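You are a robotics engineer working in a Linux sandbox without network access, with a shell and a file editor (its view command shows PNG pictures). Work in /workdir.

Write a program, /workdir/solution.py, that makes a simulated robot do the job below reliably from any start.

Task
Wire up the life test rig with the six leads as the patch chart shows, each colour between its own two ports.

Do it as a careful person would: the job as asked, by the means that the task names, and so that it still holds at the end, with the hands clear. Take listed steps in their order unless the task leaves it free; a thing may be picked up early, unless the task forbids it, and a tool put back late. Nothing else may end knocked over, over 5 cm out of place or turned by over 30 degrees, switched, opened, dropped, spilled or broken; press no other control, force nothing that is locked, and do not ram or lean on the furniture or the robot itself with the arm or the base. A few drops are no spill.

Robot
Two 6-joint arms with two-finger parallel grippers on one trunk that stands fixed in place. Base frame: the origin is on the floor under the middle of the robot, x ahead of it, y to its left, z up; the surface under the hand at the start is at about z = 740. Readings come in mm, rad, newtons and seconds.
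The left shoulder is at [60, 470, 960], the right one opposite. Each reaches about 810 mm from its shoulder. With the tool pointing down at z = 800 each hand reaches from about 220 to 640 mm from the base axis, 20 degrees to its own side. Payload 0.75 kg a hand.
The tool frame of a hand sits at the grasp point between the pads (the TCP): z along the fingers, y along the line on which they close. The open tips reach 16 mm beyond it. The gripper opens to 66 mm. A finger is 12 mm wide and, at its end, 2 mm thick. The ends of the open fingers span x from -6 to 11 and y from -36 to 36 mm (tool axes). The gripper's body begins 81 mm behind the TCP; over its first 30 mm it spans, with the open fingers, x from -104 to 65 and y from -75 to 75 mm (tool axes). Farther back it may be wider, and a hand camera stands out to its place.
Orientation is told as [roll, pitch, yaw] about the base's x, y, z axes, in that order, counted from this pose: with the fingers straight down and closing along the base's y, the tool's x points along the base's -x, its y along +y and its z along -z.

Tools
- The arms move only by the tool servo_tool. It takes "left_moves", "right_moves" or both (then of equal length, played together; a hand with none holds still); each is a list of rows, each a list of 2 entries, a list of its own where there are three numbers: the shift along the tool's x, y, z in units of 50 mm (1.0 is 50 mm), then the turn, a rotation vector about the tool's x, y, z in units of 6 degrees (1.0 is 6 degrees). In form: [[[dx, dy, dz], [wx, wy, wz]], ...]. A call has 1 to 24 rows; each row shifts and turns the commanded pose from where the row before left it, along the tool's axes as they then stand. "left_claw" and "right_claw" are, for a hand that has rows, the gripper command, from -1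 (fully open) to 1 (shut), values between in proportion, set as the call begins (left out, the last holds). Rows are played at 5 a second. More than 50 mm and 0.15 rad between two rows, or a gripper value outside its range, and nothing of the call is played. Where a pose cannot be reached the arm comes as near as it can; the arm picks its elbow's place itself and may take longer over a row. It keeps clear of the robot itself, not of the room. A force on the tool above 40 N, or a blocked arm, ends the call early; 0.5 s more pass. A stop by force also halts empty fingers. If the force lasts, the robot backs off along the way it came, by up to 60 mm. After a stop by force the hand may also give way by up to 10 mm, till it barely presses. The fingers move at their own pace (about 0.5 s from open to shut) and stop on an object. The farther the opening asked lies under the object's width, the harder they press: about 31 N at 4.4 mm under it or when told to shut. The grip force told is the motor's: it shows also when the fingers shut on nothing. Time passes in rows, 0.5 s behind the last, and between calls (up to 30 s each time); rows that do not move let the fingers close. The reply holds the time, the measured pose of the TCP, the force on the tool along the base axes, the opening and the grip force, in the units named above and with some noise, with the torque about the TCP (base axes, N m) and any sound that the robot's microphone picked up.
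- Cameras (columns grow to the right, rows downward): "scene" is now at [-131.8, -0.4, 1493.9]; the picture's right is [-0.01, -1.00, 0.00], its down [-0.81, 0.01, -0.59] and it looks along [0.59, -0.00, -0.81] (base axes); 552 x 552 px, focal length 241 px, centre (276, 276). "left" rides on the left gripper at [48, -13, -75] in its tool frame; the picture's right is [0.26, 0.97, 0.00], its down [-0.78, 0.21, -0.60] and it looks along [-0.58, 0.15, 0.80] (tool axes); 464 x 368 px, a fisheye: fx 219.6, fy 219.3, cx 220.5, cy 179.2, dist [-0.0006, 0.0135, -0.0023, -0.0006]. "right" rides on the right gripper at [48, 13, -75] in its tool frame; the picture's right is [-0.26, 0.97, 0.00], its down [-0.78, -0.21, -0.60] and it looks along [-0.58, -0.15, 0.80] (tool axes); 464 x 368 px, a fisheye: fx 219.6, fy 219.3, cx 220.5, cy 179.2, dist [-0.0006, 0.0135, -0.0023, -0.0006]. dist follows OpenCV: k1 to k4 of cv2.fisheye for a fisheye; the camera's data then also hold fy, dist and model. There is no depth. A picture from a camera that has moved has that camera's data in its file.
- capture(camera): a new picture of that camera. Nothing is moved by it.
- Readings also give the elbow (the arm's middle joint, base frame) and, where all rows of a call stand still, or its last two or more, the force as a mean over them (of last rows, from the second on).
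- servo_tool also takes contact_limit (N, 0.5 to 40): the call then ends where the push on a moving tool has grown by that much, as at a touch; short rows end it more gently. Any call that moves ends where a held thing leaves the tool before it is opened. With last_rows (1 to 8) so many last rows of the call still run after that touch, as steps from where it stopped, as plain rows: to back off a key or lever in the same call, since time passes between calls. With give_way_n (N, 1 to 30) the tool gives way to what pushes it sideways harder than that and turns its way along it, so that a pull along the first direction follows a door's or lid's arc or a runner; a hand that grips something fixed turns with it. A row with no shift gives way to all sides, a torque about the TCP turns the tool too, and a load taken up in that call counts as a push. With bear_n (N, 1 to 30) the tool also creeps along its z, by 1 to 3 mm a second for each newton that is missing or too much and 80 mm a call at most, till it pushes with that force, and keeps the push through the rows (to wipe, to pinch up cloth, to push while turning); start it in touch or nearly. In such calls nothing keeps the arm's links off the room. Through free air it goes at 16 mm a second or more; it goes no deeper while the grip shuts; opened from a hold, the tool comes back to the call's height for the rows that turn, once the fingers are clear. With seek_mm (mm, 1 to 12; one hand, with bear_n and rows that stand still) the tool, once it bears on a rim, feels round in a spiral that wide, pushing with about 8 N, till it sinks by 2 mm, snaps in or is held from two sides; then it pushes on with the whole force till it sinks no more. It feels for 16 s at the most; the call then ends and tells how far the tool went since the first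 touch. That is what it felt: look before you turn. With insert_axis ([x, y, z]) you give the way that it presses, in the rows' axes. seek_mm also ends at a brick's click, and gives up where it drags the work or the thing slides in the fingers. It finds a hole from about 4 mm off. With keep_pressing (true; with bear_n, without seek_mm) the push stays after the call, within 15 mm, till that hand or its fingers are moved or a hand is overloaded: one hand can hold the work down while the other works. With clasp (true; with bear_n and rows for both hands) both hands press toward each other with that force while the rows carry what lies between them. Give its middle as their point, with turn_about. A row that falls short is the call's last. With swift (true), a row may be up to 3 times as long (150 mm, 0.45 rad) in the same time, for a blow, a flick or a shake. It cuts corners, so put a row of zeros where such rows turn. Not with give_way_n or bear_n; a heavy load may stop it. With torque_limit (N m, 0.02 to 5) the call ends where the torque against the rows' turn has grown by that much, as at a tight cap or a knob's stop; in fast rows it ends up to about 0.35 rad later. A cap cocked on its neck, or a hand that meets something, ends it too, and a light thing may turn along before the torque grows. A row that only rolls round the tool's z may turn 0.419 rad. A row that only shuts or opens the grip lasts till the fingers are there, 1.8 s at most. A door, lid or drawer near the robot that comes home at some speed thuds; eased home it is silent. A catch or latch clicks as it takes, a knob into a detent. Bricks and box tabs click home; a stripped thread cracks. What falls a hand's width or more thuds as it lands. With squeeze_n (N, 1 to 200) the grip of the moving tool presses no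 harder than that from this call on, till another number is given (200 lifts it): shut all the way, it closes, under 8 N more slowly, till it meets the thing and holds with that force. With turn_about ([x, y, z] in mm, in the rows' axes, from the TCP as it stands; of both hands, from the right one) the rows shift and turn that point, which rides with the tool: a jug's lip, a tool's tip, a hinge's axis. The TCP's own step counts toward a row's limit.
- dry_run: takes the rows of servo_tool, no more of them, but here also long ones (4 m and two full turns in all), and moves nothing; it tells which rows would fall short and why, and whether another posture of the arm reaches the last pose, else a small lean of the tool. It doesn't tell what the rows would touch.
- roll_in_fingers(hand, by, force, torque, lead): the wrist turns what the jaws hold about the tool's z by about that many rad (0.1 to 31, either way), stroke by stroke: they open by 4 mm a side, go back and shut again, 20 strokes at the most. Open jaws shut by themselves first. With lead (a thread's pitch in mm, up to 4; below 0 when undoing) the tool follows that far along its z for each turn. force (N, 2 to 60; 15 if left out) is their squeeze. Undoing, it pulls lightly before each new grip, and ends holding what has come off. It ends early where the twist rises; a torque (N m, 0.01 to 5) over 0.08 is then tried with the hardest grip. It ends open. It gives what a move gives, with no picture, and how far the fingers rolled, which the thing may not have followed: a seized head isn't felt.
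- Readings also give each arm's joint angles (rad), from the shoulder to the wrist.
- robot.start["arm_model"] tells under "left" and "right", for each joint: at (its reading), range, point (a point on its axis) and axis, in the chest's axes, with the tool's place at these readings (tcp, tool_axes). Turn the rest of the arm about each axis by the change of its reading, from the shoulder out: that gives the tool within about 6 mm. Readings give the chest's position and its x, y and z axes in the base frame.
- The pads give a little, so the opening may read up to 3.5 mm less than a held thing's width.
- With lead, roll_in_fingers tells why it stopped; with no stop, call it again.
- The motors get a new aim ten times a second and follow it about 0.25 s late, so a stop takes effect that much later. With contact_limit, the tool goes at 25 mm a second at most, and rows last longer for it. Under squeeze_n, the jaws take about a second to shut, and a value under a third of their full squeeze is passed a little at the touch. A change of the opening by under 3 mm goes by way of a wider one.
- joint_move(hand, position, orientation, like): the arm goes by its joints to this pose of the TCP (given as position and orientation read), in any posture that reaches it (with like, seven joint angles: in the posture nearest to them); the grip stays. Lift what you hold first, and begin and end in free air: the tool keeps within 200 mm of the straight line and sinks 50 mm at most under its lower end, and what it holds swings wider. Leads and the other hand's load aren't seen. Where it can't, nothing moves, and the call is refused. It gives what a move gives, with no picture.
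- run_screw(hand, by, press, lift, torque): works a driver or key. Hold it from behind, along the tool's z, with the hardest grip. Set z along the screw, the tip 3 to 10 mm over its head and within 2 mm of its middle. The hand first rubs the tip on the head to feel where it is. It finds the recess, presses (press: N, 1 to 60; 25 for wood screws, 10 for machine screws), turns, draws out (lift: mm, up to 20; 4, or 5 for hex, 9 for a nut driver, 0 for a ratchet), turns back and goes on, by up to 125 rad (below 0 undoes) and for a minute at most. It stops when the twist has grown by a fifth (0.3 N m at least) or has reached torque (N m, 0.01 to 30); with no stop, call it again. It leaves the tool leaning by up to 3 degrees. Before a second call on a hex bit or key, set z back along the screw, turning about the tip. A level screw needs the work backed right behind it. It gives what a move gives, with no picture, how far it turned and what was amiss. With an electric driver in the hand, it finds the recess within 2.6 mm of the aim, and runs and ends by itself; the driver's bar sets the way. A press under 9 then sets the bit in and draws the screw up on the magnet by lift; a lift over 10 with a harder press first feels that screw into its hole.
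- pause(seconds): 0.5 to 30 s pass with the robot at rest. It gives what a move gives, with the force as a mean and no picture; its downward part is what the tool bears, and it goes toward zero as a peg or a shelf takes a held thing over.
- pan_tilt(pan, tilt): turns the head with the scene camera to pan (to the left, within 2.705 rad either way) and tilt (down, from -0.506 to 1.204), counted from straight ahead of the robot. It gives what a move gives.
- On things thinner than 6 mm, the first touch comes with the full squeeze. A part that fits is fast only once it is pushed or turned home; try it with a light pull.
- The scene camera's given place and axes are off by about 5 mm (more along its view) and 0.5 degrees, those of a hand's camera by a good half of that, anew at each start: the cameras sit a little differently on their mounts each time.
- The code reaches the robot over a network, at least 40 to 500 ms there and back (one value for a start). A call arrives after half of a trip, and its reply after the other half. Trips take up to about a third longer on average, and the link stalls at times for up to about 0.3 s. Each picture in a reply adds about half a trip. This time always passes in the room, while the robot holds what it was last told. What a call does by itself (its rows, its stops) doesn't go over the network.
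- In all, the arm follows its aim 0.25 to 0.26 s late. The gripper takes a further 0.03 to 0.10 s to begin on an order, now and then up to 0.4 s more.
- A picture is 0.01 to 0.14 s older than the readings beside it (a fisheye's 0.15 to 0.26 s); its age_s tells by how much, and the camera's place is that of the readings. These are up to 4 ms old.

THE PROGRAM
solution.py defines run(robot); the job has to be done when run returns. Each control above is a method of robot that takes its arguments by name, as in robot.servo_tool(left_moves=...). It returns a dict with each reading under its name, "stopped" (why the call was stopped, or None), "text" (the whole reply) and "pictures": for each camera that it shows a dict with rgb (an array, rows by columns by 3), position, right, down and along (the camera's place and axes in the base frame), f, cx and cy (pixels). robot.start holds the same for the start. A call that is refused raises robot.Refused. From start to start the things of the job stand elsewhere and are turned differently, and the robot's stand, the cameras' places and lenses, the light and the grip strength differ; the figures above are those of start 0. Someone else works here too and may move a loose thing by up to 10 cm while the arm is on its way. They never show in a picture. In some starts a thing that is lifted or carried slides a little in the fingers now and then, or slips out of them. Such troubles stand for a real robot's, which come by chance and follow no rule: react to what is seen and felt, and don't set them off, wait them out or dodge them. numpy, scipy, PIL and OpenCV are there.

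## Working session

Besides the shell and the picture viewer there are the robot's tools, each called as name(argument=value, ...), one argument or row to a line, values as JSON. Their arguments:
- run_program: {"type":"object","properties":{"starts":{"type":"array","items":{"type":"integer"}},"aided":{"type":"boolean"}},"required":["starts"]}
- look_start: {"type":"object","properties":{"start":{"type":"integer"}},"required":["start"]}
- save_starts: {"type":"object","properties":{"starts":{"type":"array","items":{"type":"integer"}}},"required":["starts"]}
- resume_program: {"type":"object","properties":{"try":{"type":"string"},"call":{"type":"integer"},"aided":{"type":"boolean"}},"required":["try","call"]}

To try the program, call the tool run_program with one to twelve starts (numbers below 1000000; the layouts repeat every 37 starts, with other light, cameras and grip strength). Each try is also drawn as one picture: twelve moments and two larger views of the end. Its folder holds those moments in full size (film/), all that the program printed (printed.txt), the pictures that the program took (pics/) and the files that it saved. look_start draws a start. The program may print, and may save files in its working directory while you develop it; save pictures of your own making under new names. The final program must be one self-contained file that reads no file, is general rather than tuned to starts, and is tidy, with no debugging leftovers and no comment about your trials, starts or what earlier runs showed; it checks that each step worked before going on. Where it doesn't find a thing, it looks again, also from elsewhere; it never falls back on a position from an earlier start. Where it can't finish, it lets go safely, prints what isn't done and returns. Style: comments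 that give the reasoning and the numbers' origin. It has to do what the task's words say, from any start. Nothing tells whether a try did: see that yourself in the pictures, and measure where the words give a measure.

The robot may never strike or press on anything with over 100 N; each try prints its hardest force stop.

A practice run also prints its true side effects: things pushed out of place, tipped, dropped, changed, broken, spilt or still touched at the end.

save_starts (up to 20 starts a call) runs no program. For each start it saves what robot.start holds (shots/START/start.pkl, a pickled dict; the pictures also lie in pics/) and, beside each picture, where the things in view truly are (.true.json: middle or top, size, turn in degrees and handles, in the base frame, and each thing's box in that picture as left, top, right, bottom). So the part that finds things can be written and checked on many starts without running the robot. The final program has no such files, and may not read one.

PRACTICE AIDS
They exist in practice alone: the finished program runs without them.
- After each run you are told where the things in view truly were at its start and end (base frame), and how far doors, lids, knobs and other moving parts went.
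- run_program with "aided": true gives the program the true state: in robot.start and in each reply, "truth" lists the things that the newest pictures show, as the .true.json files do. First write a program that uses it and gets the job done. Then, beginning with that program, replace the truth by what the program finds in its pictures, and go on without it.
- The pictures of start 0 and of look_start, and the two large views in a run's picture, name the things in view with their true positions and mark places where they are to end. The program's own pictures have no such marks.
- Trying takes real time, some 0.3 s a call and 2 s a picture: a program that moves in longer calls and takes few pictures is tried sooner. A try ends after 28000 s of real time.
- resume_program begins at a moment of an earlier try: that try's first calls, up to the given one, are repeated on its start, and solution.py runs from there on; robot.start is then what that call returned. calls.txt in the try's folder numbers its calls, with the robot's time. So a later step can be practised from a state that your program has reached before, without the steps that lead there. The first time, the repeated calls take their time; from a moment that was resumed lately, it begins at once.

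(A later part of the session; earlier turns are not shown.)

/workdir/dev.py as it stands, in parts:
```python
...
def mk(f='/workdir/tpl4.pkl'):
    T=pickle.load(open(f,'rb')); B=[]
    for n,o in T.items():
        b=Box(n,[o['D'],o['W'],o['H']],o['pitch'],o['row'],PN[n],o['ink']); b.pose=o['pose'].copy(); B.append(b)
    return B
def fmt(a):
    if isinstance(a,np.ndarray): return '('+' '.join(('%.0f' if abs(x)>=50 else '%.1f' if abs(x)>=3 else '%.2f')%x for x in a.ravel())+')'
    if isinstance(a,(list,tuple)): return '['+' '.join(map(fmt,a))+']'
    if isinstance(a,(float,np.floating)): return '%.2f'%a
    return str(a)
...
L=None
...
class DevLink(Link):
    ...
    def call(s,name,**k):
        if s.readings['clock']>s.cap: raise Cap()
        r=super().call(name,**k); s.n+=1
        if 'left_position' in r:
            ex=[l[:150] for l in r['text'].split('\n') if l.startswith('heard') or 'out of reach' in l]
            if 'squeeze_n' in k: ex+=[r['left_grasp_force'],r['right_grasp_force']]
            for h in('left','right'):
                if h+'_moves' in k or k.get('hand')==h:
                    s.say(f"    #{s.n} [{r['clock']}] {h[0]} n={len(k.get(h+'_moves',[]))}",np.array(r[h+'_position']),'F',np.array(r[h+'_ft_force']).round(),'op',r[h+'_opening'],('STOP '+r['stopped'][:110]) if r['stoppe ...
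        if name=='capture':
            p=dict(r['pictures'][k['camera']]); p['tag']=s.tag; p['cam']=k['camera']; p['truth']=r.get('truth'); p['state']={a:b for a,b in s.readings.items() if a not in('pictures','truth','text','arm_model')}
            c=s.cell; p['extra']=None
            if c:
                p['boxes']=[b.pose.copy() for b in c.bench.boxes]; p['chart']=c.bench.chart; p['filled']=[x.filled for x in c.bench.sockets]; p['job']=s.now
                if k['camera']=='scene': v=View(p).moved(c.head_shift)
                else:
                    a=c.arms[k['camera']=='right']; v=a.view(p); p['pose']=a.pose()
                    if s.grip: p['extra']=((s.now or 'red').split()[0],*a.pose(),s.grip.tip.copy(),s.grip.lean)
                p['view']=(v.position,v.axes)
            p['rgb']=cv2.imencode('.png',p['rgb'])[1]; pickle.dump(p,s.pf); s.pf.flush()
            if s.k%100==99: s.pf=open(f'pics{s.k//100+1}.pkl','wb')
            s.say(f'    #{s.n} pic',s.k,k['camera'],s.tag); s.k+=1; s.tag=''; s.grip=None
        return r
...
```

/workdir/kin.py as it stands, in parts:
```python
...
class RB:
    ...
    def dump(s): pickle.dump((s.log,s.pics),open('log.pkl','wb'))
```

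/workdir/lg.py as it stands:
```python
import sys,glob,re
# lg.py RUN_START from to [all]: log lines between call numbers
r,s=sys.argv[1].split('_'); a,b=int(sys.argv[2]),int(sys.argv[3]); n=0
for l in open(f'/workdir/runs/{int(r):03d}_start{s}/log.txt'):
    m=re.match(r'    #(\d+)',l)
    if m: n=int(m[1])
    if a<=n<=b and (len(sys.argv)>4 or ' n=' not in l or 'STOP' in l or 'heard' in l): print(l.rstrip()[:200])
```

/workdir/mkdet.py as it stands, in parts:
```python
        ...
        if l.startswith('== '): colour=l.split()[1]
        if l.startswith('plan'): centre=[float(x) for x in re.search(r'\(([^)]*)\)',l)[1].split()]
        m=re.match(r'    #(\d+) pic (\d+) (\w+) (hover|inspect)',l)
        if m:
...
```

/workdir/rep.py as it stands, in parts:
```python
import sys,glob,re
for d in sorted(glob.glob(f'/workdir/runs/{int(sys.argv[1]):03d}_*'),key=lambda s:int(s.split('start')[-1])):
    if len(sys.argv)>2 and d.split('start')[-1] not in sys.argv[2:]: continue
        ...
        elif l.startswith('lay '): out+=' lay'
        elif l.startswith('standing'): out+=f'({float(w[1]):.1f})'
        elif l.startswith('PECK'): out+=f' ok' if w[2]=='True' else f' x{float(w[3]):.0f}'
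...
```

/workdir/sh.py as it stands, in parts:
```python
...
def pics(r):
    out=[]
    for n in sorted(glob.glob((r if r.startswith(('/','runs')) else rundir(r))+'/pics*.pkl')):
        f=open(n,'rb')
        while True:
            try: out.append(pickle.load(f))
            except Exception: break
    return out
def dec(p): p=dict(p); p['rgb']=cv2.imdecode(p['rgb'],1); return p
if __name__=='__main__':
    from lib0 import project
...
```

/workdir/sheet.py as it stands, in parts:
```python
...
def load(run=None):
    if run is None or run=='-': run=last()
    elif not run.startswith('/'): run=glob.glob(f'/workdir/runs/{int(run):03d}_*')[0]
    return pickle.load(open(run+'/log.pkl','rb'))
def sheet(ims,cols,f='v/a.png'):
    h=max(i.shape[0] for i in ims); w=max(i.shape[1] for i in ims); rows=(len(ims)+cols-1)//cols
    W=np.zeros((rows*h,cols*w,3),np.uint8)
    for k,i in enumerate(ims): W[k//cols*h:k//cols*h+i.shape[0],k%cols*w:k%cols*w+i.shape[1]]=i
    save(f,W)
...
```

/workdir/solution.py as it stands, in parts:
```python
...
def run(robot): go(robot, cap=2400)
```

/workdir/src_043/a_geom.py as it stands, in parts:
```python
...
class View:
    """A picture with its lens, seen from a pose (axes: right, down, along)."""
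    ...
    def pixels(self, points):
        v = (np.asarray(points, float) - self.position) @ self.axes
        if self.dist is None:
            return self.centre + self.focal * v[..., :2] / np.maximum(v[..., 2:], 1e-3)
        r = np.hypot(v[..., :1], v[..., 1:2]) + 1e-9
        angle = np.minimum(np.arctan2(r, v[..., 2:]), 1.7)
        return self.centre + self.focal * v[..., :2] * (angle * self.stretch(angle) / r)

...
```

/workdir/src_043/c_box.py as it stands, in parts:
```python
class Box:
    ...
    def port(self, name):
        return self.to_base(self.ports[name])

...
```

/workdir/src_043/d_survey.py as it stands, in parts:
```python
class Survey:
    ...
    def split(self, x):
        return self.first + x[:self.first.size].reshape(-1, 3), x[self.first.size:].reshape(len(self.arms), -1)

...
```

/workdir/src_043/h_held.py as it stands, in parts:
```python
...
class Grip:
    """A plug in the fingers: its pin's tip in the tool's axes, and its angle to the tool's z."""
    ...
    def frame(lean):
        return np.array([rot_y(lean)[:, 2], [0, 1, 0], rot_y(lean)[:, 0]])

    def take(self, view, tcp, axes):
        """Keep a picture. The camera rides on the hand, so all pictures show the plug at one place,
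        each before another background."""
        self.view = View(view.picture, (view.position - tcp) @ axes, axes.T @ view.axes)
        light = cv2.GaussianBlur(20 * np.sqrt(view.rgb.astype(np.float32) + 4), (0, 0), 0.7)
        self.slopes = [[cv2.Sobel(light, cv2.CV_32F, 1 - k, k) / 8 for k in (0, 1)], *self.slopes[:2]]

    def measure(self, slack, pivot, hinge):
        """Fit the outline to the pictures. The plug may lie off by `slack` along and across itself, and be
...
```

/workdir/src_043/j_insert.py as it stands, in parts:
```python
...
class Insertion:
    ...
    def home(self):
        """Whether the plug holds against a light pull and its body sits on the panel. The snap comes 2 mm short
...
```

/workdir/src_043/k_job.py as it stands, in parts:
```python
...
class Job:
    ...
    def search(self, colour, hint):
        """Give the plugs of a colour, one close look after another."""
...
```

```bash
cd /workdir && python lg.py 43_58 205 275 | cut -c1-150; python lg.py 43_87 497 560 | cut -c1-150
```

```text
    #205 pic 41 right inspect
inspect right (363 -374 746) [[(369 -335) 2.98 0.96] [(363 -375) 3.10 0.91]]
plan white lead in counter 1 right (369 -335) 2.98 0.65 0.00 None
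    #208 pic 42 right hover
hover [[(0.24 -0.19) -0.00 0.93]]
gaps (inf inf) (inf inf) False
touch (0.39 0.23 -2.27)
    #216 pic 43 right grip
grip (26.2 -0.00 28.5) (24.4 0.16 28.2) -0.06 6.10 11.90
insert (0.89 0.63 1.66 -1.22 0.69 1.88)
land at (256 -345 746) (288 -314 746)
hang (0.24 -0.10 1.22 0.62 2.01 0.80) tail (0.83 -0.48 0.29) twist 0.55 0.00
    #218 pic 44 scene hang
hang (0.24 -0.49 1.57 0.64 2.11 0.72) tail (0.88 -0.37 0.29) twist 0.47 0.00
    #220 pic 45 scene hang
rider 0.00
    #224 pic 46 right white
sight goal (-0.58 0.57 0.01) tip (24.1 0.34 30.3) -0.15 5.13 off (1.79 13.6 9.3)
  straighten
    #227 pic 47 right white
  miss (-0.03 7.5) 7.18
  miss (0.48 2.04) 7.35
  entry (0.88 12.9 -3.3) -2.35
  lap 14 (2.67 9.9 -4.8)
  entry (4.3 10.3 -5.5) -2.35
  entry (5.1 10.5 -5.5) -2.35
    #234 pic 48 right white
sight goal (-0.76 0.58 0.01) tip (24.9 0.32 30.2) -0.12 3.93 off (4.7 10.6 -5.6)
FEEL -9.85
sight goal (-0.76 0.58 0.01) tip (26.7 1.42 20.6) -0.00 4.09 off (-3.4 11.6 -0.02)
  straighten
    #237 pic 49 right white
  miss (-4.5 13.9) 13.63
  miss (1.00 -0.36) 8.71
  miss (-0.20 1.96) 9.45
  miss (-0.75 0.35) 7.59
  entry (-0.68 0.51 -0.04) -2.35
  push 6.00 (-0.22 0.66 -0.22)
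PECK 0 False 0.22 seen (-0.67 0.52 -0.04) (0.00 0.00 0.00) 0
  miss (-1.71 0.45) -0.22
  miss (-1.38 1.92) 3.10
  miss (0.34 -1.26) 4.34
  miss (0.79 0.68) 6.55
  entry (1.85 0.70 -1.47) -2.35
  push 6.00 (1.76 0.90 -3.1)
  push 9.00 (1.47 0.93 -6.8)
  push 12.00 (1.61 1.06 -6.8)
  push 15.00 (1.78 1.13 -6.9)
  eased (1.19 1.22 -7.1)
  push 6.00 (1.41 0.97 -7.3)
  push 9.00 (1.69 1.07 -7.5)
  push 12.00 (1.91 1.16 -7.4)
  push 15.00 (1.74 0.96 -7.5)
  eased (1.76 1.28 -7.6)
  push 6.00 (1.92 1.19 -7.7)
  push 9.00 (1.90 1.32 -8.2)
  push 12.00 (1.89 1.32 -8.5)
  push 15.00 (1.89 1.27 -8.8)
PECK 0 False 8.79 seen (1.86 0.67 -1.47) (-0.75 0.25 0.00) 0
  pull (0.05 1.89 8.6)
    #268 pic 50 right white
sight goal (-0.65 0.82 -0.17) tip (25.6 0.44 26.3) -0.18 4.70 off (4.9 0.86 6.3)
  straighten
    #271 pic 51 right white
  miss (3.3 -11.1) 14.36
  miss (0.03 -1.08) 6.32
  entry (0.15 8.8 -3.4) -2.35
  lap 18 (2.39 16.2 -4.2)
  entry (3.6 16.0 -4.9) -2.35
    #497 pic 90 right inspect
inspect right (298 -266 746) [[(291 -264) 2.55 0.88] [(331 -349) 1.93 0.35] [(329 -301) 1.58 0.32]]
plan yellow lead in counter 2 right (291 -264) 2.55 0.65 0.00 None
    #500 pic 91 right hover
hover [[(-1.33 -1.08) 0.01 0.88]]
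gaps (inf inf) (inf inf) False
touch (0.18 -0.74 -3.4)
    #508 pic 92 right grip
grip (26.5 -0.00 28.7) (26.9 -0.40 30.1) -0.06 5.33 12.20
insert (0.26 0.55 1.82 1.35 0.67 -1.97)
land at (378 -506 746) (398 -466 746)
hang (0.91 -0.21 1.35 -0.55 1.99 -0.76) tail (-0.09 0.95 0.29) twist 0.51 0.00
    #511 pic 93 scene hang
hang (0.35 -0.04 1.56 -1.52 2.02 -1.70) tail (-0.04 0.66 -0.75) twist 0.30 0.00
    #513 pic 94 scene hang
rider 0.00
    #517 pic 95 right yellow
sight goal (-0.03 -0.62 -0.04) tip (28.7 -0.46 28.5) 0.06 4.54 off (-0.54 4.2 11.5)
  miss (-2.50 -2.64) 11.50
  miss (-0.52 0.76) 9.95
  entry (-0.79 12.0 -3.1) -0.85
  lap 14 (-2.70 9.6 -4.7)
  entry (-0.91 9.3 -5.5) -0.85
  entry (-0.37 9.3 -5.5) -0.85
    #524 pic 96 right yellow
sight goal (-0.13 -0.65 -0.00) tip (28.7 -0.55 27.1) 0.12 4.07 off (-1.27 9.1 -4.6)
FEEL -8.52
sight goal (-0.13 -0.65 -0.00) tip (30.3 0.29 18.9) 0.06 4.17 off (-8.5 9.9 -0.48)
  straighten
    #527 pic 97 right yellow
  miss (-10.9 8.3) 8.01
  miss (1.00 -0.31) 10.98
  miss (-0.07 0.22) 9.48
  entry (0.80 0.33 -0.82) -0.85
  push 6.00 (1.67 0.31 -2.52)
  push 9.00 (0.97 0.61 -6.6)
  push 12.00 (1.27 -0.07 -7.4)
  push 15.00 (1.27 -0.04 -7.9)
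  eased (1.42 -0.13 -7.7)
  push 6.00 (1.82 -0.20 -8.3)
  push 9.00 (1.90 -0.09 -8.4)
  push 12.00 (2.25 -0.25 -8.7)
  push 15.00 (2.62 -0.43 -9.0)
  eased (2.57 -0.10 -8.8)
  push 6.00 (2.69 -0.18 -9.2)
  push 9.00 (2.84 -0.15 -9.2)
  push 12.00 (3.3 -0.11 -9.6)
  push 15.00 (3.6 -0.32 -10.0)
PECK 0 False 10.01 seen (0.78 0.37 -0.82) (0.00 0.00 0.00) 0
  pull (3.8 0.36 11.2)
    #552 pic 98 right yellow
sight goal (-0.17 -0.35 0.35) tip (31.6 0.25 17.8) 0.09 4.48 off (2.61 0.52 10.0)
  miss (1.00 -7.1) 9.99
  miss (0.69 -0.80) 7.47
  entry (-0.22 10.7 -1.48) -0.85
  lap 18 (-0.40 20.8 -7.7)
  entry (1.77 20.1 -8.9) -0.85
  entry (2.65 19.8 -9.9) -0.85
    #559 pic 99 right yellow
sight goal (-0.11 -0.15 0.04) tip (32.0 0.75 18.0) 0.09 3.91 off (2.48 20.3 -9.9)
FEEL -19.59
  miss (4.6 30.5) -9.92
  miss (-1.28 -0.21) 3.71
```

```bash
cd /workdir && ls st_*.py t_*.py | tr '\n' ' '; cat > crop.py <<'EOF'
# crops round the held plug, with the fitted outline: crop.py 43_87 95 96 ...
import sys,cv2,numpy as np
from sh import pics,dec
from dev import *
from sheet import sheet
ims=[]
for a in sys.argv[1:]:
    if '_' in a: P=pics(a); r=a; continue
    for i in (range(*map(int,a.split(':'))) if ':' in a else [int(a)]):
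        p=dec(P[i])
        if not p.get('extra'): continue
        v=View(p,*p['view']); col,tcp,axes,tip,lean=p['extra']; c=v.pixels(tcp+axes@np.array([14,0,18])); w=75; S=2.4
        im=cv2.resize(cv2.getRectSubPix(p['rgb'],(2*w,2*w),(float(c[0]),float(c[1]))),None,fx=S,fy=S,interpolation=cv2.INTER_CUBIC)
        im=(255*(im/255.)**0.75).astype(np.uint8)
        q=((v.pixels(tcp+axes@tip)-c+w)*S).astype(int); cv2.circle(im,(int(q[0]),int(q[1])),2,(255,0,255),-1)
        im=np.ascontiguousarray(im[::-1,::-1])
        t=[t for t in p['truth'] or [] if t['name']==col+' plug' and norm(np.subtract(t['centre'],tcp))<40]
        cv2.putText(im,f"{r} {i} l{lean-LEAN:.2f} "+(f"tilt{t[0]['tilt']} z{t[0]['centre'][2]:.0f}" if t else ''),(5,14),0,0.5,(0,255,255),2); ims.append(im)
        if t: print(i,fmt((np.array(t[0]['centre'])-tcp)@axes),t[0]['tilt'],'model',fmt(tip-29*Grip.frame(lean)[0]),'%.0f'%np.degrees(np.arccos(-(axes@Grip.frame(lean)[0])[2])),p['state'][p['cam']+'_grasp_force'])
sheet(ims,5)
EOF
python crop.py 43_87 92 95:101 43_58 46:53
```

```text
st_drift.py st_grip.py st_land.py st_lat.py st_lay.py st_peck.py st_pk.py st_proud.py st_proud2.py st_proud3.py st_proud4.py st_snap.py st_snap2.py st_stand.py st_teth.py t_aud.py t_blk.py t_box.py t_chart0.py t_chart1.py t_chart2.py t_col.py t_cov.py t_det.py t_feas.py t_feas2.py t_feel.py t_feel2.py t_fin.py t_fit.py t_front.py t_full.py t_full2.py t_hand.py t_head.py t_held.py t_held2.py t_held3.py t_init.py t_lay.py t_lead.py t_lean.py t_lean2.py t_lean3.py t_maps.py t_pass.py t_pin.py t_pin2.py t_plug.py t_prep.py t_raw.py t_reach.py t_reach2.py t_relay.py t_ring.py t_seat.py t_seat2.py t_skew.py t_smoke.py t_smoke2.py t_spot.py t_stg.py t_x.py 92 (9.9 -3.1 8.3) 91 model (3.3 -0.00 11.3) 90 29.2
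95 (9.0 2.19 6.0) 4 model (4.8 -0.40 11.3) 2 28.9
96 (7.8 2.65 4.5) 16 model (4.6 -0.46 12.5) 7 28.7
97 (8.5 2.15 4.1) 10 model (6.3 0.39 2.00) 1 29.1
98 (8.7 2.65 2.31) 5 model (6.3 0.39 2.00) 2 28.6
99 (6.2 2.34 -0.58) 36 model (7.0 0.25 2.49) 6 29.4
100 (3.3 1.93 -1.39) 54 model (7.3 0.75 2.70) 5 28.7
```

View /workdir/v/a.png

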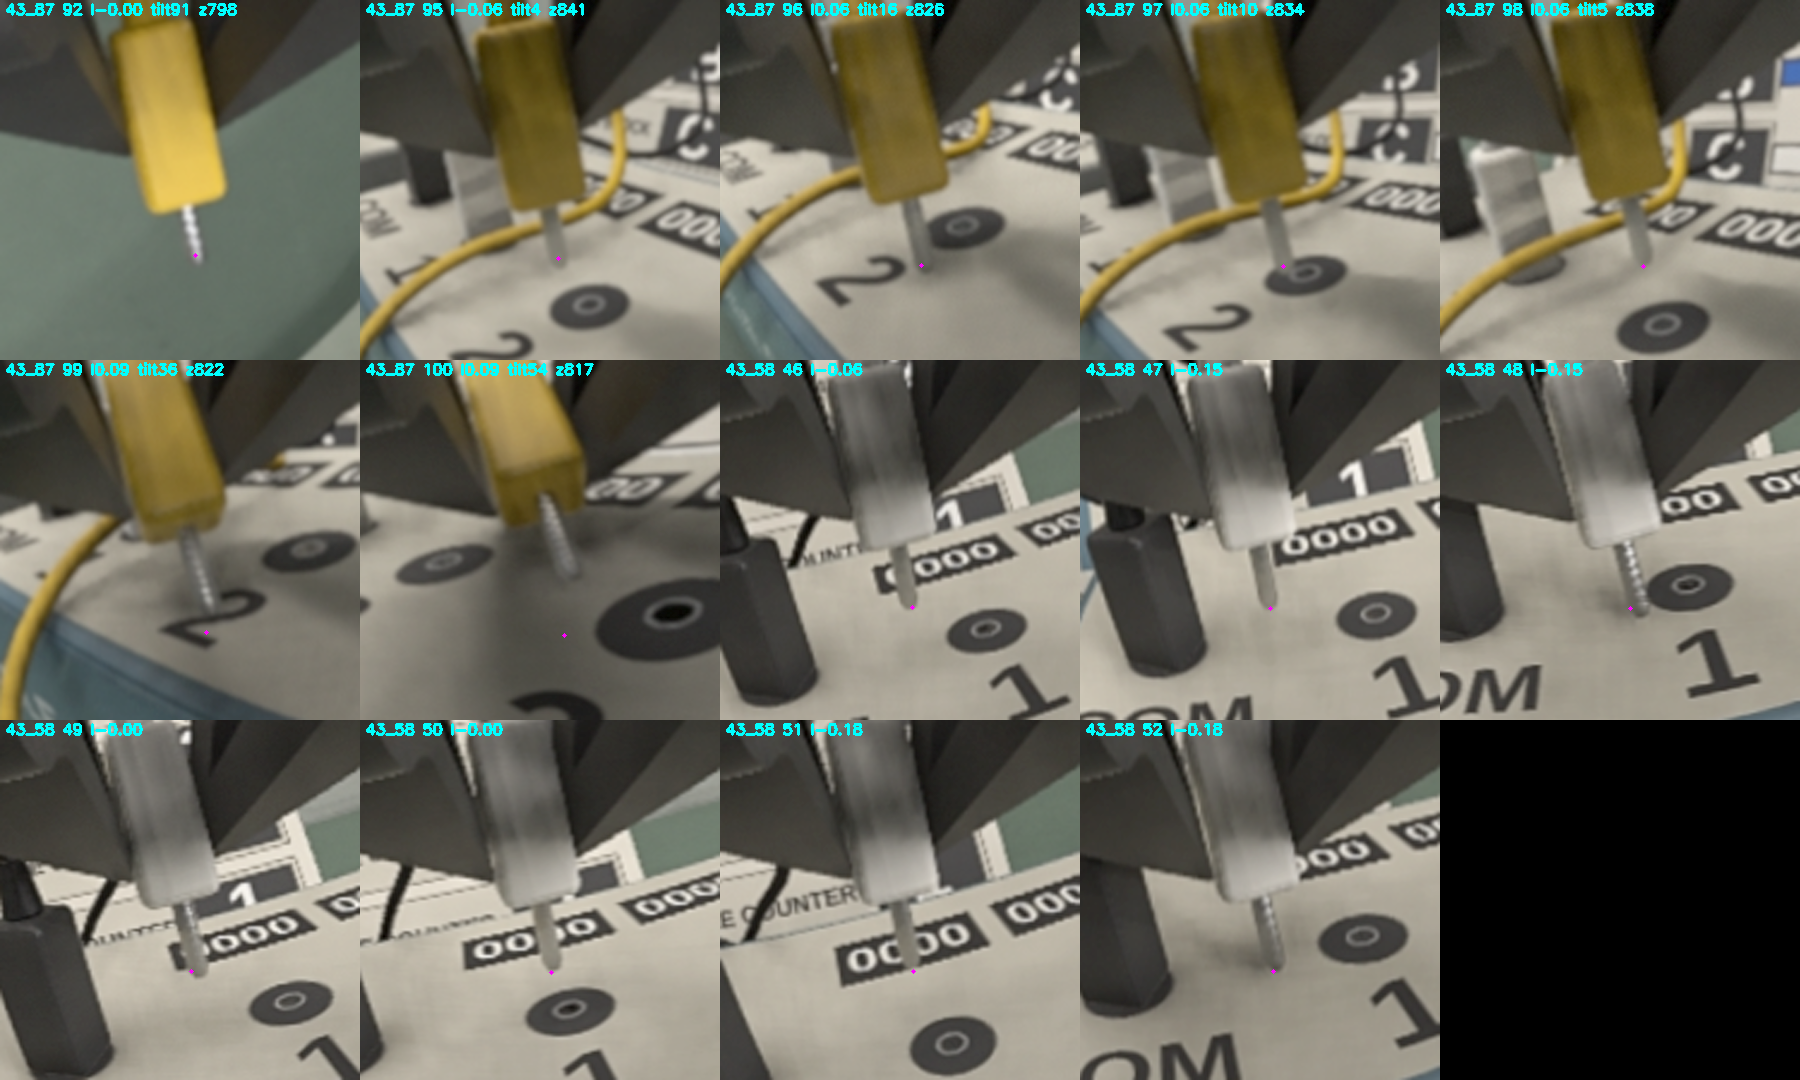

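```bash
cd /workdir && cat > st_stand.py <<'EOF'
import sys,glob,re,numpy as np,subprocess
from sh import pics
args=[]; X=[]
for d in sorted(glob.glob(f'runs/{int(sys.argv[1]):03d}_*')):
    P=pics(d); L=open(d+'/log.txt').read().split('\n'); k=0; out=''
    for i,l in enumerate(L):
        m=re.match(r'    #(\d+) pic (\d+)',l)
        if m: k=int(m[2]); n=m[1]
        if l.startswith('plan'): job=l.split()[1:6]
        if l.startswith('standing'):
            s=float(l.split()[1]); base=798 if job[3]=='sample' else 813
            near=lambda p:[t for t in p['truth'] or [] if t['name']==job[0]+' plug' and t['centre'][2]>790 and t['tilt']<30 and np.linalg.norm(np.subtract(t['centre'],P[k]['pose'][0]))<30]
            c=near(P[k]); later=[t for p in P[k+1:] for t in near(p)]
            if s>float(sys.argv[2]): print(d[5:],k,job[0],job[4],s,[(t['centre'][2]-base,t['tilt']) for t in c]); args+=[sys.argv[1]+'_'+d.split('start')[1],str(k)]
            elif c and later: X.append((s,c[0]['centre'][2]-base,later[-1]['centre'][2]-base,later[-1]['tilt']))
X=np.array(X)
for z in (0,1,2,3): print('held z',z,(X[:,1]==z).sum(),np.round(np.percentile(np.r_[X[X[:,1]==z,0],np.nan][:max(1,(X[:,1]==z).sum())],[5,50,95]),1),'end z',(X[:,2]==z).sum())
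subprocess.run(['python','crop.py']+args,stdout=subprocess.DEVNULL)
EOF
python st_stand.py 43 1.15; python lg.py 43_154 462 473 all | cut -c1-170
```

```text
043_start151 115 blue 3 2.14 [(2.0, 1)]
043_start151 118 blue 3 2.76 [(2.0, 2)]
043_start154 87 yellow A 2.21 [(2.0, 3)]
043_start154 90 yellow A 2.34 [(0.0, 4)]
043_start154 143 red FEED 2.41 [(3.0, 3)]
043_start154 174 green EARTH 1.72 [(2.0, 1)]
043_start58 202 blue B 1.9 [(2.0, 3)]
043_start61 134 blue B 1.39 [(1.0, 6)]
043_start61 143 red POS 1.73 [(0.0, 4)]
043_start89 35 black NEG 1.3 [(1.0, 0)]
043_start89 152 green EARTH 1.24 [(1.0, 3)]
043_start92 29 black NEG 1.8 [(2.0, 1)]
043_start92 32 black NEG 1.28 [(1.0, 1)]
held z 0 92 [-0.8  0.1  0.7] end z 79
held z 1 22 [-0.5  0.4  1. ] end z 34
held z 2 0 [nan nan nan] end z 1
held z 3 0 [nan nan nan] end z 0
    #462 [688.0] r n=6 (410 147 831) F (4.0 10.0 -0.00) op 12.20
    #463 [689.6] r n=5 (409 145 817) F (-8.0 -21.0 8.0) op 12.20
  entry (0.35 0.22 -4.5) -0.22
    #464 [690.6] r n=2 (408 144 808) F (4.0 10.0 9.0) op 12.20  [heard: snap]
  push 6.00 (0.10 0.19 -13.2)
    #465 [691.6] r n=2 (409 144 808) F (-6.0 -8.0 21.0) op 12.20
  push 11 (1.22 0.21 -13.8)
PECK 0 True 13.78 seen (0.32 0.26 -4.5) (0.25 0.25 0.00) 0
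    #466 [692.8] r n=3 (408 144 808) F (-4.0 -4.0 3.0) op 12.20
    #467 [693.8] r n=2 (408 144 809) F (-8.0 -22.0 -8.0) op 12.20
  draw 7 (0.49 0.47 -12.0)
    #468 [694.5] r n=1 (408 144 810) F (-7.0 -21.0 -6.0) op 12.20
    #469 pic 87 right yellow
sight goal (0.82 -0.47 0.44) tip (26.9 -0.83 29.1) 0.00 4.88 off (0.92 0.05 -12.2)
standing 2.21
    #470 [696.6] r n=17 (408 143 810) F (-2.00 -11.0 -0.00) op 12.20 STOP stopped in row 6 (right hand): the force on the tool passed its limit at 40 N (the readings are 
  draw 9 (0.04 -0.72 -11.5)
    #471 [698.7] r n=18 (408 143 813) F (-2.00 -6.0 -0.00) op 12.10 STOP stopped in row 8 (right hand): the force on the tool passed its limit at 40 N (the readings are f
  draw 12 (0.53 -0.34 -8.3)
    #472 [703.2] r n=19 (414 154 876) F (-1.00 -2.00 -3.0) op 12.20  [heard: pop]
  draw 15 (14.2 7.1 55)
    #473 [704.2] r n=2 (412 152 848) F (-8.0 -20.0 5.0) op 12.20
```

View /workdir/v/a.png

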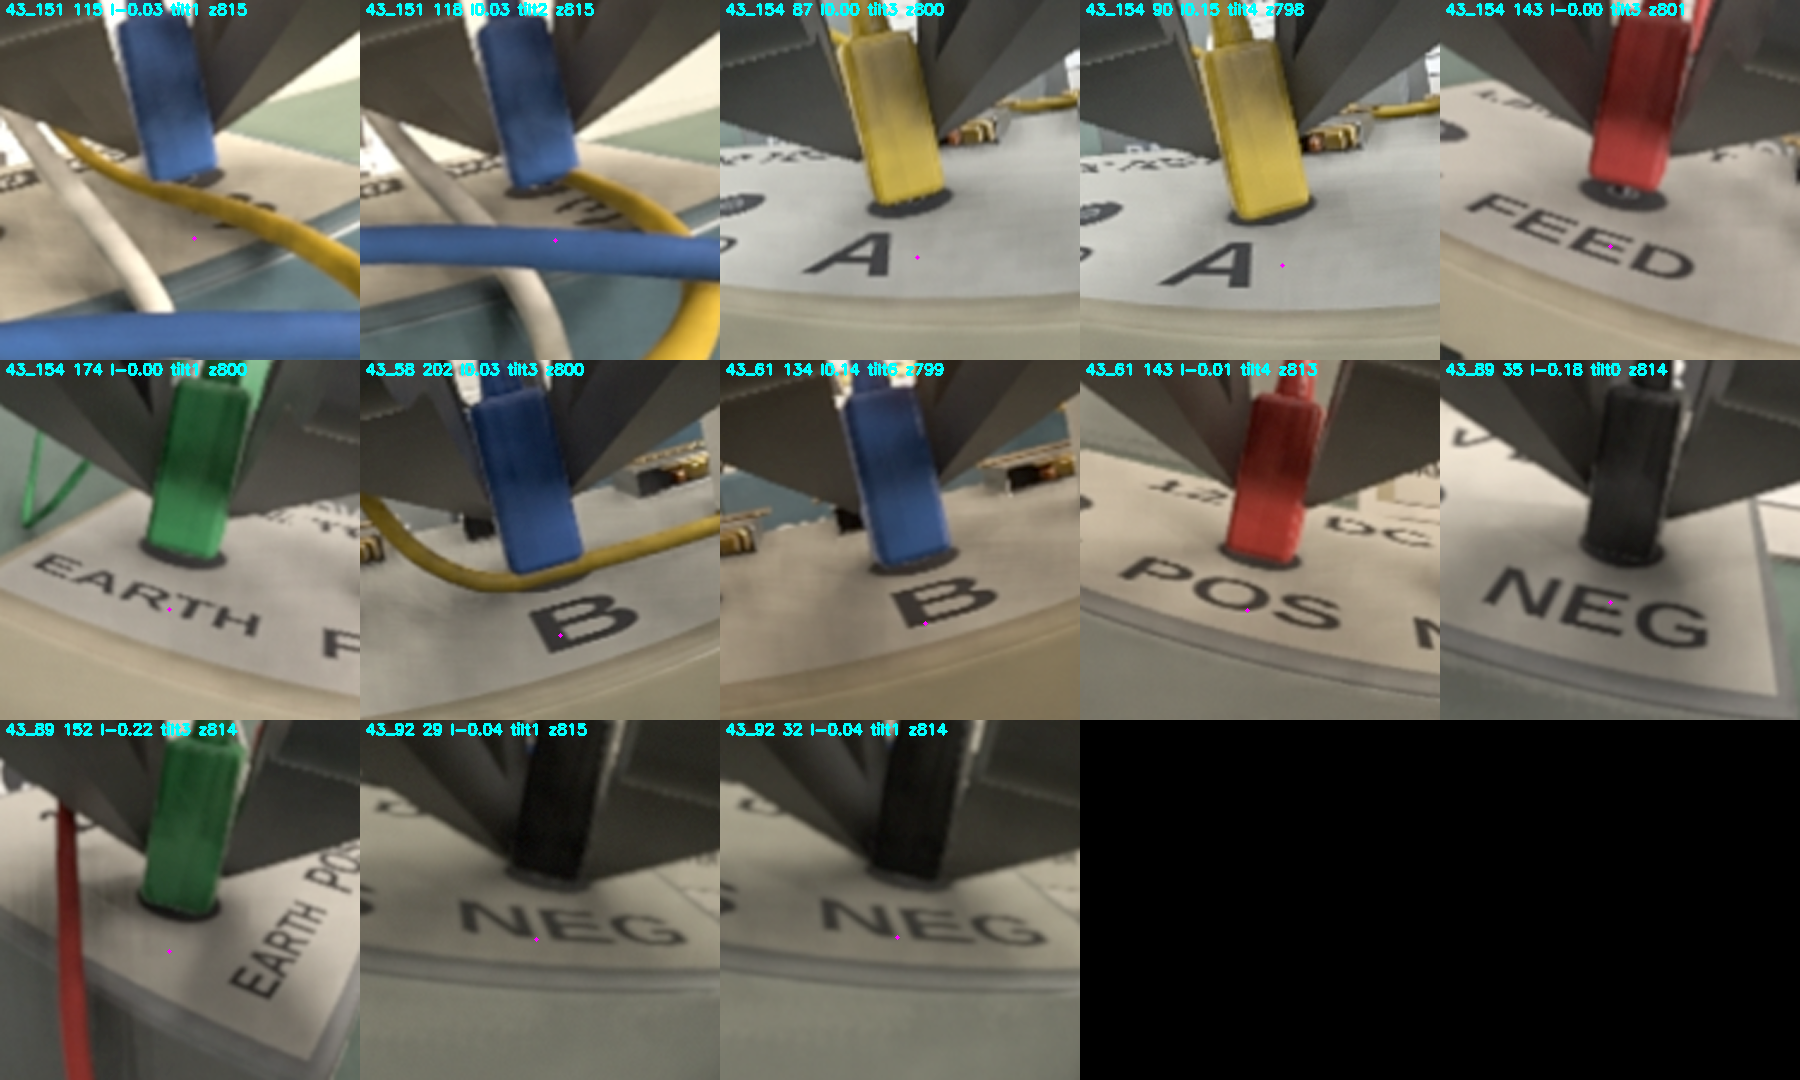

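```bash
cd /workdir && grep -h -o "heard: [a-z, ]*" runs/04[3]*/log.txt runs/03[25]*/log.txt | sort | uniq -c; grep -A1 "heard: .*pop" runs/043*/log.txt runs/03[25]*/log.txt | grep -v "^--" | grep -v "heard" | cut -c1-90; cat > t_home.py <<'EOF'
import sys,glob,re
from sh import pics,dec
from dev import *
import dev
if not os.path.exists('/tmp/home.pkl') or len(sys.argv)>1:
    D=[]
    for d in sorted(glob.glob('runs/043_*')):
        P=pics(d); L=open(d+'/log.txt').read().split('\n'); k=0
        for i,l in enumerate(L):
            m=re.match(r'    #(\d+) pic (\d+)',l)
            if m: k=int(m[2])
            if l.startswith('plan'): job=l.split()[1:6]
            if l.startswith('standing'):
                s=float(l.split()[1]); base=798 if job[3]=='sample' else 813
                c=[t for t in P[k]['truth'] or [] if t['name']==job[0]+' plug' and t['centre'][2]>790 and t['tilt']<30 and norm(np.subtract(t['centre'],P[k]['pose'][0]))<30]
                g=np.array([float(x) for x in re.search(r'\(([^)]*)\)',L[i-1])[1].split()])
                D.append((d[14:]+':%d'%k,job,P[k],g,s,c[0]['centre'][2]-base if c else np.nan))
    pickle.dump(D,open('/tmp/home.pkl','wb'))
D=pickle.load(open('/tmp/home.pkl','rb')); B=mk()
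def fit(e,slack,piv,hinge):
    name,job,p,g,s,z=e
    for b,q in zip(B,p['boxes']): b.pose=q
    goal=[b for b in B if b.name==job[3]][0].port(job[4])+g
    v=View(dec(p),*p['view']); tcp,axes=p['pose']; down=-UP@axes
    grip=Grip((goal-(PIN-1)*UP-tcp)@axes,np.arctan2(down[0],down[2])); grip.take(v,tcp,axes); grip.measure(slack,piv,hinge)
    foot=tcp+axes@(grip.tip-PIN*Grip.frame(grip.lean)[0])
    return foot[2]-goal[2]
if __name__=='__main__':
  for a in [((3,1.5),0.0,14),((4,1.5),0.0,14),((3,1.5),0.06,14)]:
    R=np.array([(fit(e,*a),e[4],e[5]) for e in D]); ok=~np.isnan(R[:,2])
    print(a,'new',np.percentile((R[:,0]-R[:,2])[ok],[0,5,50,95,100]),'old',np.percentile((R[:,1]-R[:,2])[ok],[0,5,50,95,100]),'no truth',np.percentile(R[~ok,0],[0,5,50,95,100]))
    print('   ',[(e[0],e[1][0],*np.round(r,1).tolist()) for e,r in zip(D,R) if r[0]-np.median(R[:,0])>1.1 or r[2]>1])
EOF
python t_home.py
```

```text
      9 heard: pop
    428 heard: snap
      4 heard: thud
      1 heard: thud, thud
runs/043_start151/log.txt-  draw 12 (2.32 2.26 18.4)
runs/043_start151/log.txt-  draw 12 (3.9 2.66 18.6)
runs/043_start154/log.txt-  draw 15 (14.2 7.1 55)
runs/043_start154/log.txt-  draw 18 (9.2 7.6 4.3)
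runs/043_start154/log.txt-  draw 9 (2.07 -8.2 5.1)
runs/043_start154/log.txt-  draw 9 (4.3 -5.4 0.31)
runs/043_start58/log.txt-  draw 15 (10.7 5.7 14.1)
runs/043_start61/log.txt-  draw 18 (18.2 -10.1 39.8)
runs/043_start92/log.txt-  draw 9 (4.7 -4.1 8.3)
((3, 1.5), 0.0, 14) new [-3.63 -1.89 -0.57  1.34  3.88] old [-2.74 -1.12 -0.03  0.74  2.34] no truth [-1.05 -0.99  0.32  1.13  1.6 ]
    [('122:84', 'yellow', 0.9, 0.7, 0.0), ('122:93', 'yellow', 1.1, 0.8, 0.0), ('151:52', 'white', 0.6, 0.7, 0.0), ('151:115', 'blue', 2.4, 2.1, 2.0), ('151:118', 'blue', 1.9, 2.8, 2.0), ('152:147', 'green', 3.3, -0.1, 1.0), ('152:154', 'green', 1.4, 0.6, 1.0), ('154:43', 'black', 2.4, 0.3, 0.0), ('154:81', 'yellow', 0.8, 0.8, 1.0), ('154:87', 'yellow', 2.2, 2.2, 2.0), ('154:90', 'yellow', 0.9, 2.3, 0.0), ('154:102', 'yellow', 1.1, 0.6, 0.0), ('154:117', 'blue', 1.4, 0.4, 0.0), ('154:143', 'red', -0.6, 2.4, 3.0), ('154:146', 'red', 1.1, -0.3, 1.0), ('154:174', 'green', -0.5, 1.7, 2.0), ('157:48', 'white', 0.9, 0.4, nan), ('157:74', 'yellow', 1.0, 0.6, 1.0), ('157:80', 'yellow', 0.8, 0.6, 1.0), ('157:101', 'blue', 2.5, 0.1, 1.0), ('168:47', 'white', 0.9, 0.7, nan), ('168:53', 'white', 1.6, 0.0, nan), ('168:78', 'yellow', 3.9, 0.1, 0.0), ('168:104', 'blue', 0.7, 0.6, 0.0), ('58:54', 'white', 1.0, 0.2, nan), ('58:63', 'white', 1.1, 0.1, nan), ('58:84', 'yellow', 0.6, -2.2, 0.0), ('58:202', 'blue', -1.2, 1.9, 2.0), ('61:48', 'white', 1.1, 0.9, nan), ('61:99', 'yellow', 2.0, -1.3, 0.0), ('61:134', 'blue', 1.1, 1.4, 1.0), ('61:143', 'red', 1.3, 1.7, 0.0), ('61:173', 'green', 2.5, 1.0, 1.0), ('89:132', 'red', 0.8, 1.0, 1.0), ('92:29', 'black', 1.7, 1.8, 2.0), ('92:32', 'black', 1.3, 1.3, 1.0), ('92:70', 'white', 0.7, 0.0, nan), ('92:114', 'blue', 0.9, 0.5, 0.0)]
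((4, 1.5), 0.0, 14) new [-3.63 -1.94 -0.65  1.47  3.85] old [-2.74 -1.12 -0.03  0.74  2.34] no truth [-1.16 -1.08  0.27  1.17  1.69]
    [('122:93', 'yellow', 1.1, 0.8, 0.0), ('151:52', 'white', 0.6, 0.7, 0.0), ('151:115', 'blue', 2.3, 2.1, 2.0), ('151:118', 'blue', 1.8, 2.8, 2.0), ('152:147', 'green', 3.4, -0.1, 1.0), ('152:154', 'green', 1.3, 0.6, 1.0), ('154:43', 'black', 2.4, 0.3, 0.0), ('154:81', 'yellow', 0.8, 0.8, 1.0), ('154:87', 'yellow', 2.2, 2.2, 2.0), ('154:90', 'yellow', 0.9, 2.3, 0.0), ('154:102', 'yellow', 1.1, 0.6, 0.0), ('154:117', 'blue', 1.4, 0.4, 0.0), ('154:143', 'red', -0.6, 2.4, 3.0), ('154:146', 'red', 1.1, -0.3, 1.0), ('154:174', 'green', -0.5, 1.7, 2.0), ('157:48', 'white', 0.9, 0.4, nan), ('157:74', 'yellow', 1.0, 0.6, 1.0), ('157:80', 'yellow', 0.8, 0.6, 1.0), ('157:101', 'blue', 2.4, 0.1, 1.0), ('164:57', 'white', 2.5, 0.3, 0.0), ('164:81', 'yellow', 0.6, 0.4, 0.0), ('168:47', 'white', 1.0, 0.7, nan), ('168:53', 'white', 1.7, 0.0, nan), ('168:78', 'yellow', 3.9, 0.1, 0.0), ('168:104', 'blue', 0.7, 0.6, 0.0), ('58:54', 'white', 1.0, 0.2, nan), ('58:63', 'white', 1.0, 0.1, nan), ('58:202', 'blue', -1.3, 1.9, 2.0), ('61:39', 'black', 1.9, 0.2, 0.0), ('61:48', 'white', 1.1, 0.9, nan), ('61:99', 'yellow', 2.0, -1.3, 0.0), ('61:134', 'blue', 1.1, 1.4, 1.0), ('61:143', 'red', 1.3, 1.7, 0.0), ('61:173', 'green', 2.5, 1.0, 1.0), ('89:132', 'red', 0.8, 1.0, 1.0), ('92:29', 'black', 1.6, 1.8, 2.0), ('92:32', 'black', 1.3, 1.3, 1.0), ('92:70', 'white', 0.7, 0.0, nan), ('92:95', 'yellow', 0.6, 0.6, 0.0), ('92:114', 'blue', 0.9, 0.5, 0.0)]
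((3, 1.5), 0.06, 14) new [-3.77 -1.97 -0.55  1.23  4.  ] old [-2.74 -1.12 -0.03  0.74  2.34] no truth [-1.3  -1.04  0.23  1.16  1.8 ]
    [('122:84', 'yellow', 0.8, 0.7, 0.0), ('122:93', 'yellow', 1.1, 0.8, 0.0), ('151:115', 'blue', 2.4, 2.1, 2.0), ('151:118', 'blue', 1.7, 2.8, 2.0), ('152:127', 'red', 0.8, 0.5, 0.0), ('152:147', 'green', 2.9, -0.1, 1.0), ('152:154', 'green', 1.6, 0.6, 1.0), ('154:81', 'yellow', 0.8, 0.8, 1.0), ('154:87', 'yellow', 2.2, 2.2, 2.0), ('154:90', 'yellow', 0.9, 2.3, 0.0), ('154:102', 'yellow', 1.1, 0.6, 0.0), ('154:143', 'red', -0.8, 2.4, 3.0), ('154:146', 'red', 1.1, -0.3, 1.0), ('154:174', 'green', -0.4, 1.7, 2.0), ('157:48', 'white', 0.9, 0.4, nan), ('157:74', 'yellow', 1.0, 0.6, 1.0), ('157:80', 'yellow', 0.8, 0.6, 1.0), ('157:101', 'blue', 2.4, 0.1, 1.0), ('164:57', 'white', 1.7, 0.3, 0.0), ('168:47', 'white', 0.9, 0.7, nan), ('168:53', 'white', 1.8, 0.0, nan), ('168:78', 'yellow', 4.0, 0.1, 0.0), ('58:54', 'white', 1.0, 0.2, nan), ('58:63', 'white', 0.8, 0.1, nan), ('58:202', 'blue', -1.2, 1.9, 2.0), ('61:48', 'white', 1.1, 0.9, nan), ('61:99', 'yellow', 2.0, -1.3, 0.0), ('61:134', 'blue', 1.1, 1.4, 1.0), ('61:143', 'red', 1.3, 1.7, 0.0), ('61:173', 'green', 1.9, 1.0, 1.0), ('61:179', 'green', 1.9, 0.4, 0.0), ('92:29', 'black', 1.4, 1.8, 2.0), ('92:32', 'black', 1.0, 1.3, 1.0)]
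```

```bash
cd /workdir && cat > st_lap.py <<'EOF'
import sys,glob,re,numpy as np
np.set_printoptions(precision=1,suppress=True,linewidth=200)
V=lambda l:[float(x) for x in re.search(r'\(([^)]*)\)',l)[1].split()]
X=[]
for d in sorted(glob.glob(f'runs/{int(sys.argv[1]):03d}_*')):
    L=open(d+'/log.txt').read().split('\n'); first=False; Y=[]
    for i,l in enumerate(L):
        if l.startswith('plan'): job=l.split()[1:7]; first=True
        if l.startswith('insert'): q=V(l)
        if l.startswith('  lap') and first:
            first=False; e0=V(L[i-2]); lead=float(L[i-2].split()[-1]); e1=V(l); e2=V(L[i+2]); F=V(L[i-1].split('F')[1])
            f=float([x for x in L[i:i+15] if x.startswith('FEEL')][0].split()[1])
            Y.append((job[5]=='right',job[3]=='sample',lead,e0[2],e1[2]-e0[2],e1[0]-e0[0],e2[0]-e1[0],e2[2]-e1[2],F[2],f))
    Y=np.array(Y,float); X+=list(Y)
    print(d[-3:],'L',Y[Y[:,0]==0,2:].mean(0),'R',Y[Y[:,0]==1,2:].mean(0))
X=np.array(X); print('lead e0z lapdz lapdx pressdx pressdz Fz feel')
for r in (0,1):
  for s in (0,1):
    m=(X[:,0]==r)&(X[:,1]==s); print(r,s,m.sum(),X[m,2:].mean(0),X[m,2:].std(0),'lifted',(X[m,4]>1).sum(),'corr',np.corrcoef(X[m,2],X[m,-1])[0,1].round(2))
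EOF
python st_lap.py 43; grep -h FEEL runs/035*/log.txt | awk '{s+=$2; q+=$2*$2; n++} END {print s/n, sqrt(q/n-s*s/n/n)}'
```

```text
122 L [-4.1  0.3 -0.4  2.2  1.  -0.2  8.7 -1.2] R [-3.2  0.4 -0.2  0.7  1.1 -0.2  8.   0.2]
151 L [-6.2 -0.3  0.1  0.8  1.3 -0.3  7.7 -0.6] R [-3.7 -0.2  0.1  1.1  1.3 -0.3  7.2 -0.8]
152 L [-0.5  0.1 -0.   0.8  1.1 -0.1  7.8 -0.7] R [-5.5 -0.6 -0.1  0.3  1.1 -0.1  9.  -1.4]
154 L [-0.7  0.1 -0.2  0.1  1.2 -0.1  7.  -0.6] R [-2.1 -0.1  0.2  3.   1.3 -0.3  7.1 -0.5]
157 L [-5.1  0.4 -0.1  1.4  1.4 -0.1  8.7 -0.1] R [-5.2 -0.7  0.   1.7  1.1 -0.2  7.5 -1.8]
164 L [-2.6 -0.1 -0.1  0.3  1.4 -0.2  7.5 -0.3] R [-6.4 -0.5  0.3  1.4  1.5 -0.4  6.7 -1.1]
168 L [ 2.4  1.3  0.3  0.6  1.4 -0.2  8.2  2.3] R [-2.7 -0.7 -0.2  1.8  1.3 -0.1  7.5 -2. ]
t58 L [-6.1  0.8  0.1  1.5  1.3 -0.4  7.4  1.3] R [-4.2 -1.6 -1.4  1.8  1.4 -0.9  7.4 -7.1]
t61 L [-3.8  0.6  0.4  1.7  1.4 -0.4  5.8  0.9] R [-5.5 -0.6  0.1  1.1  0.7 -0.7  5.7 -3.7]
t87 L [ 2.3  1.1  0.   2.8  1.2 -0.4  2.   1.7] R [-3.2 -0.8 -0.8 -0.6  1.1 -0.3  9.3 -3.5]
t89 L [ 3.   0.2  0.1  0.2  1.4 -0.1  6.   0.5] R [-2.8 -0.2  0.1  2.3  1.3 -0.4  8.2 -1.2]
t92 L [-1.8  0.1 -0.   1.5  1.4 -0.1  7.8  0. ] R [-2.3 -0.4 -0.1  1.   1.  -0.2  9.5 -1.4]
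lead e0z lapdz lapdx pressdx pressdz Fz feel
0 0 47 [-2.5  0.3  0.   1.2  1.4 -0.2  7.1  0.2] [4.8 0.7 0.3 1.7 0.4 0.2 1.9 1.6] lifted 0 corr 0.12
0 1 22 [-2.1  0.4 -0.   0.8  1.  -0.2  8.2  0.1] [6.  0.5 0.4 1.1 0.4 0.2 2.3 1.2] lifted 0 corr 0.05
1 0 42 [-3.8 -0.7 -0.3  0.9  1.3 -0.5  7.3 -2.5] [4.7 1.1 1.1 2.  0.5 0.5 2.1 3.9] lifted 2 corr -0.02
1 1 37 [-3.8 -0.4 -0.1  1.6  1.  -0.3  8.4 -1.9] [3.9 0.5 0.3 1.4 0.5 0.5 2.1 2.4] lifted 0 corr 0.0
-0.531481 2.21405
```

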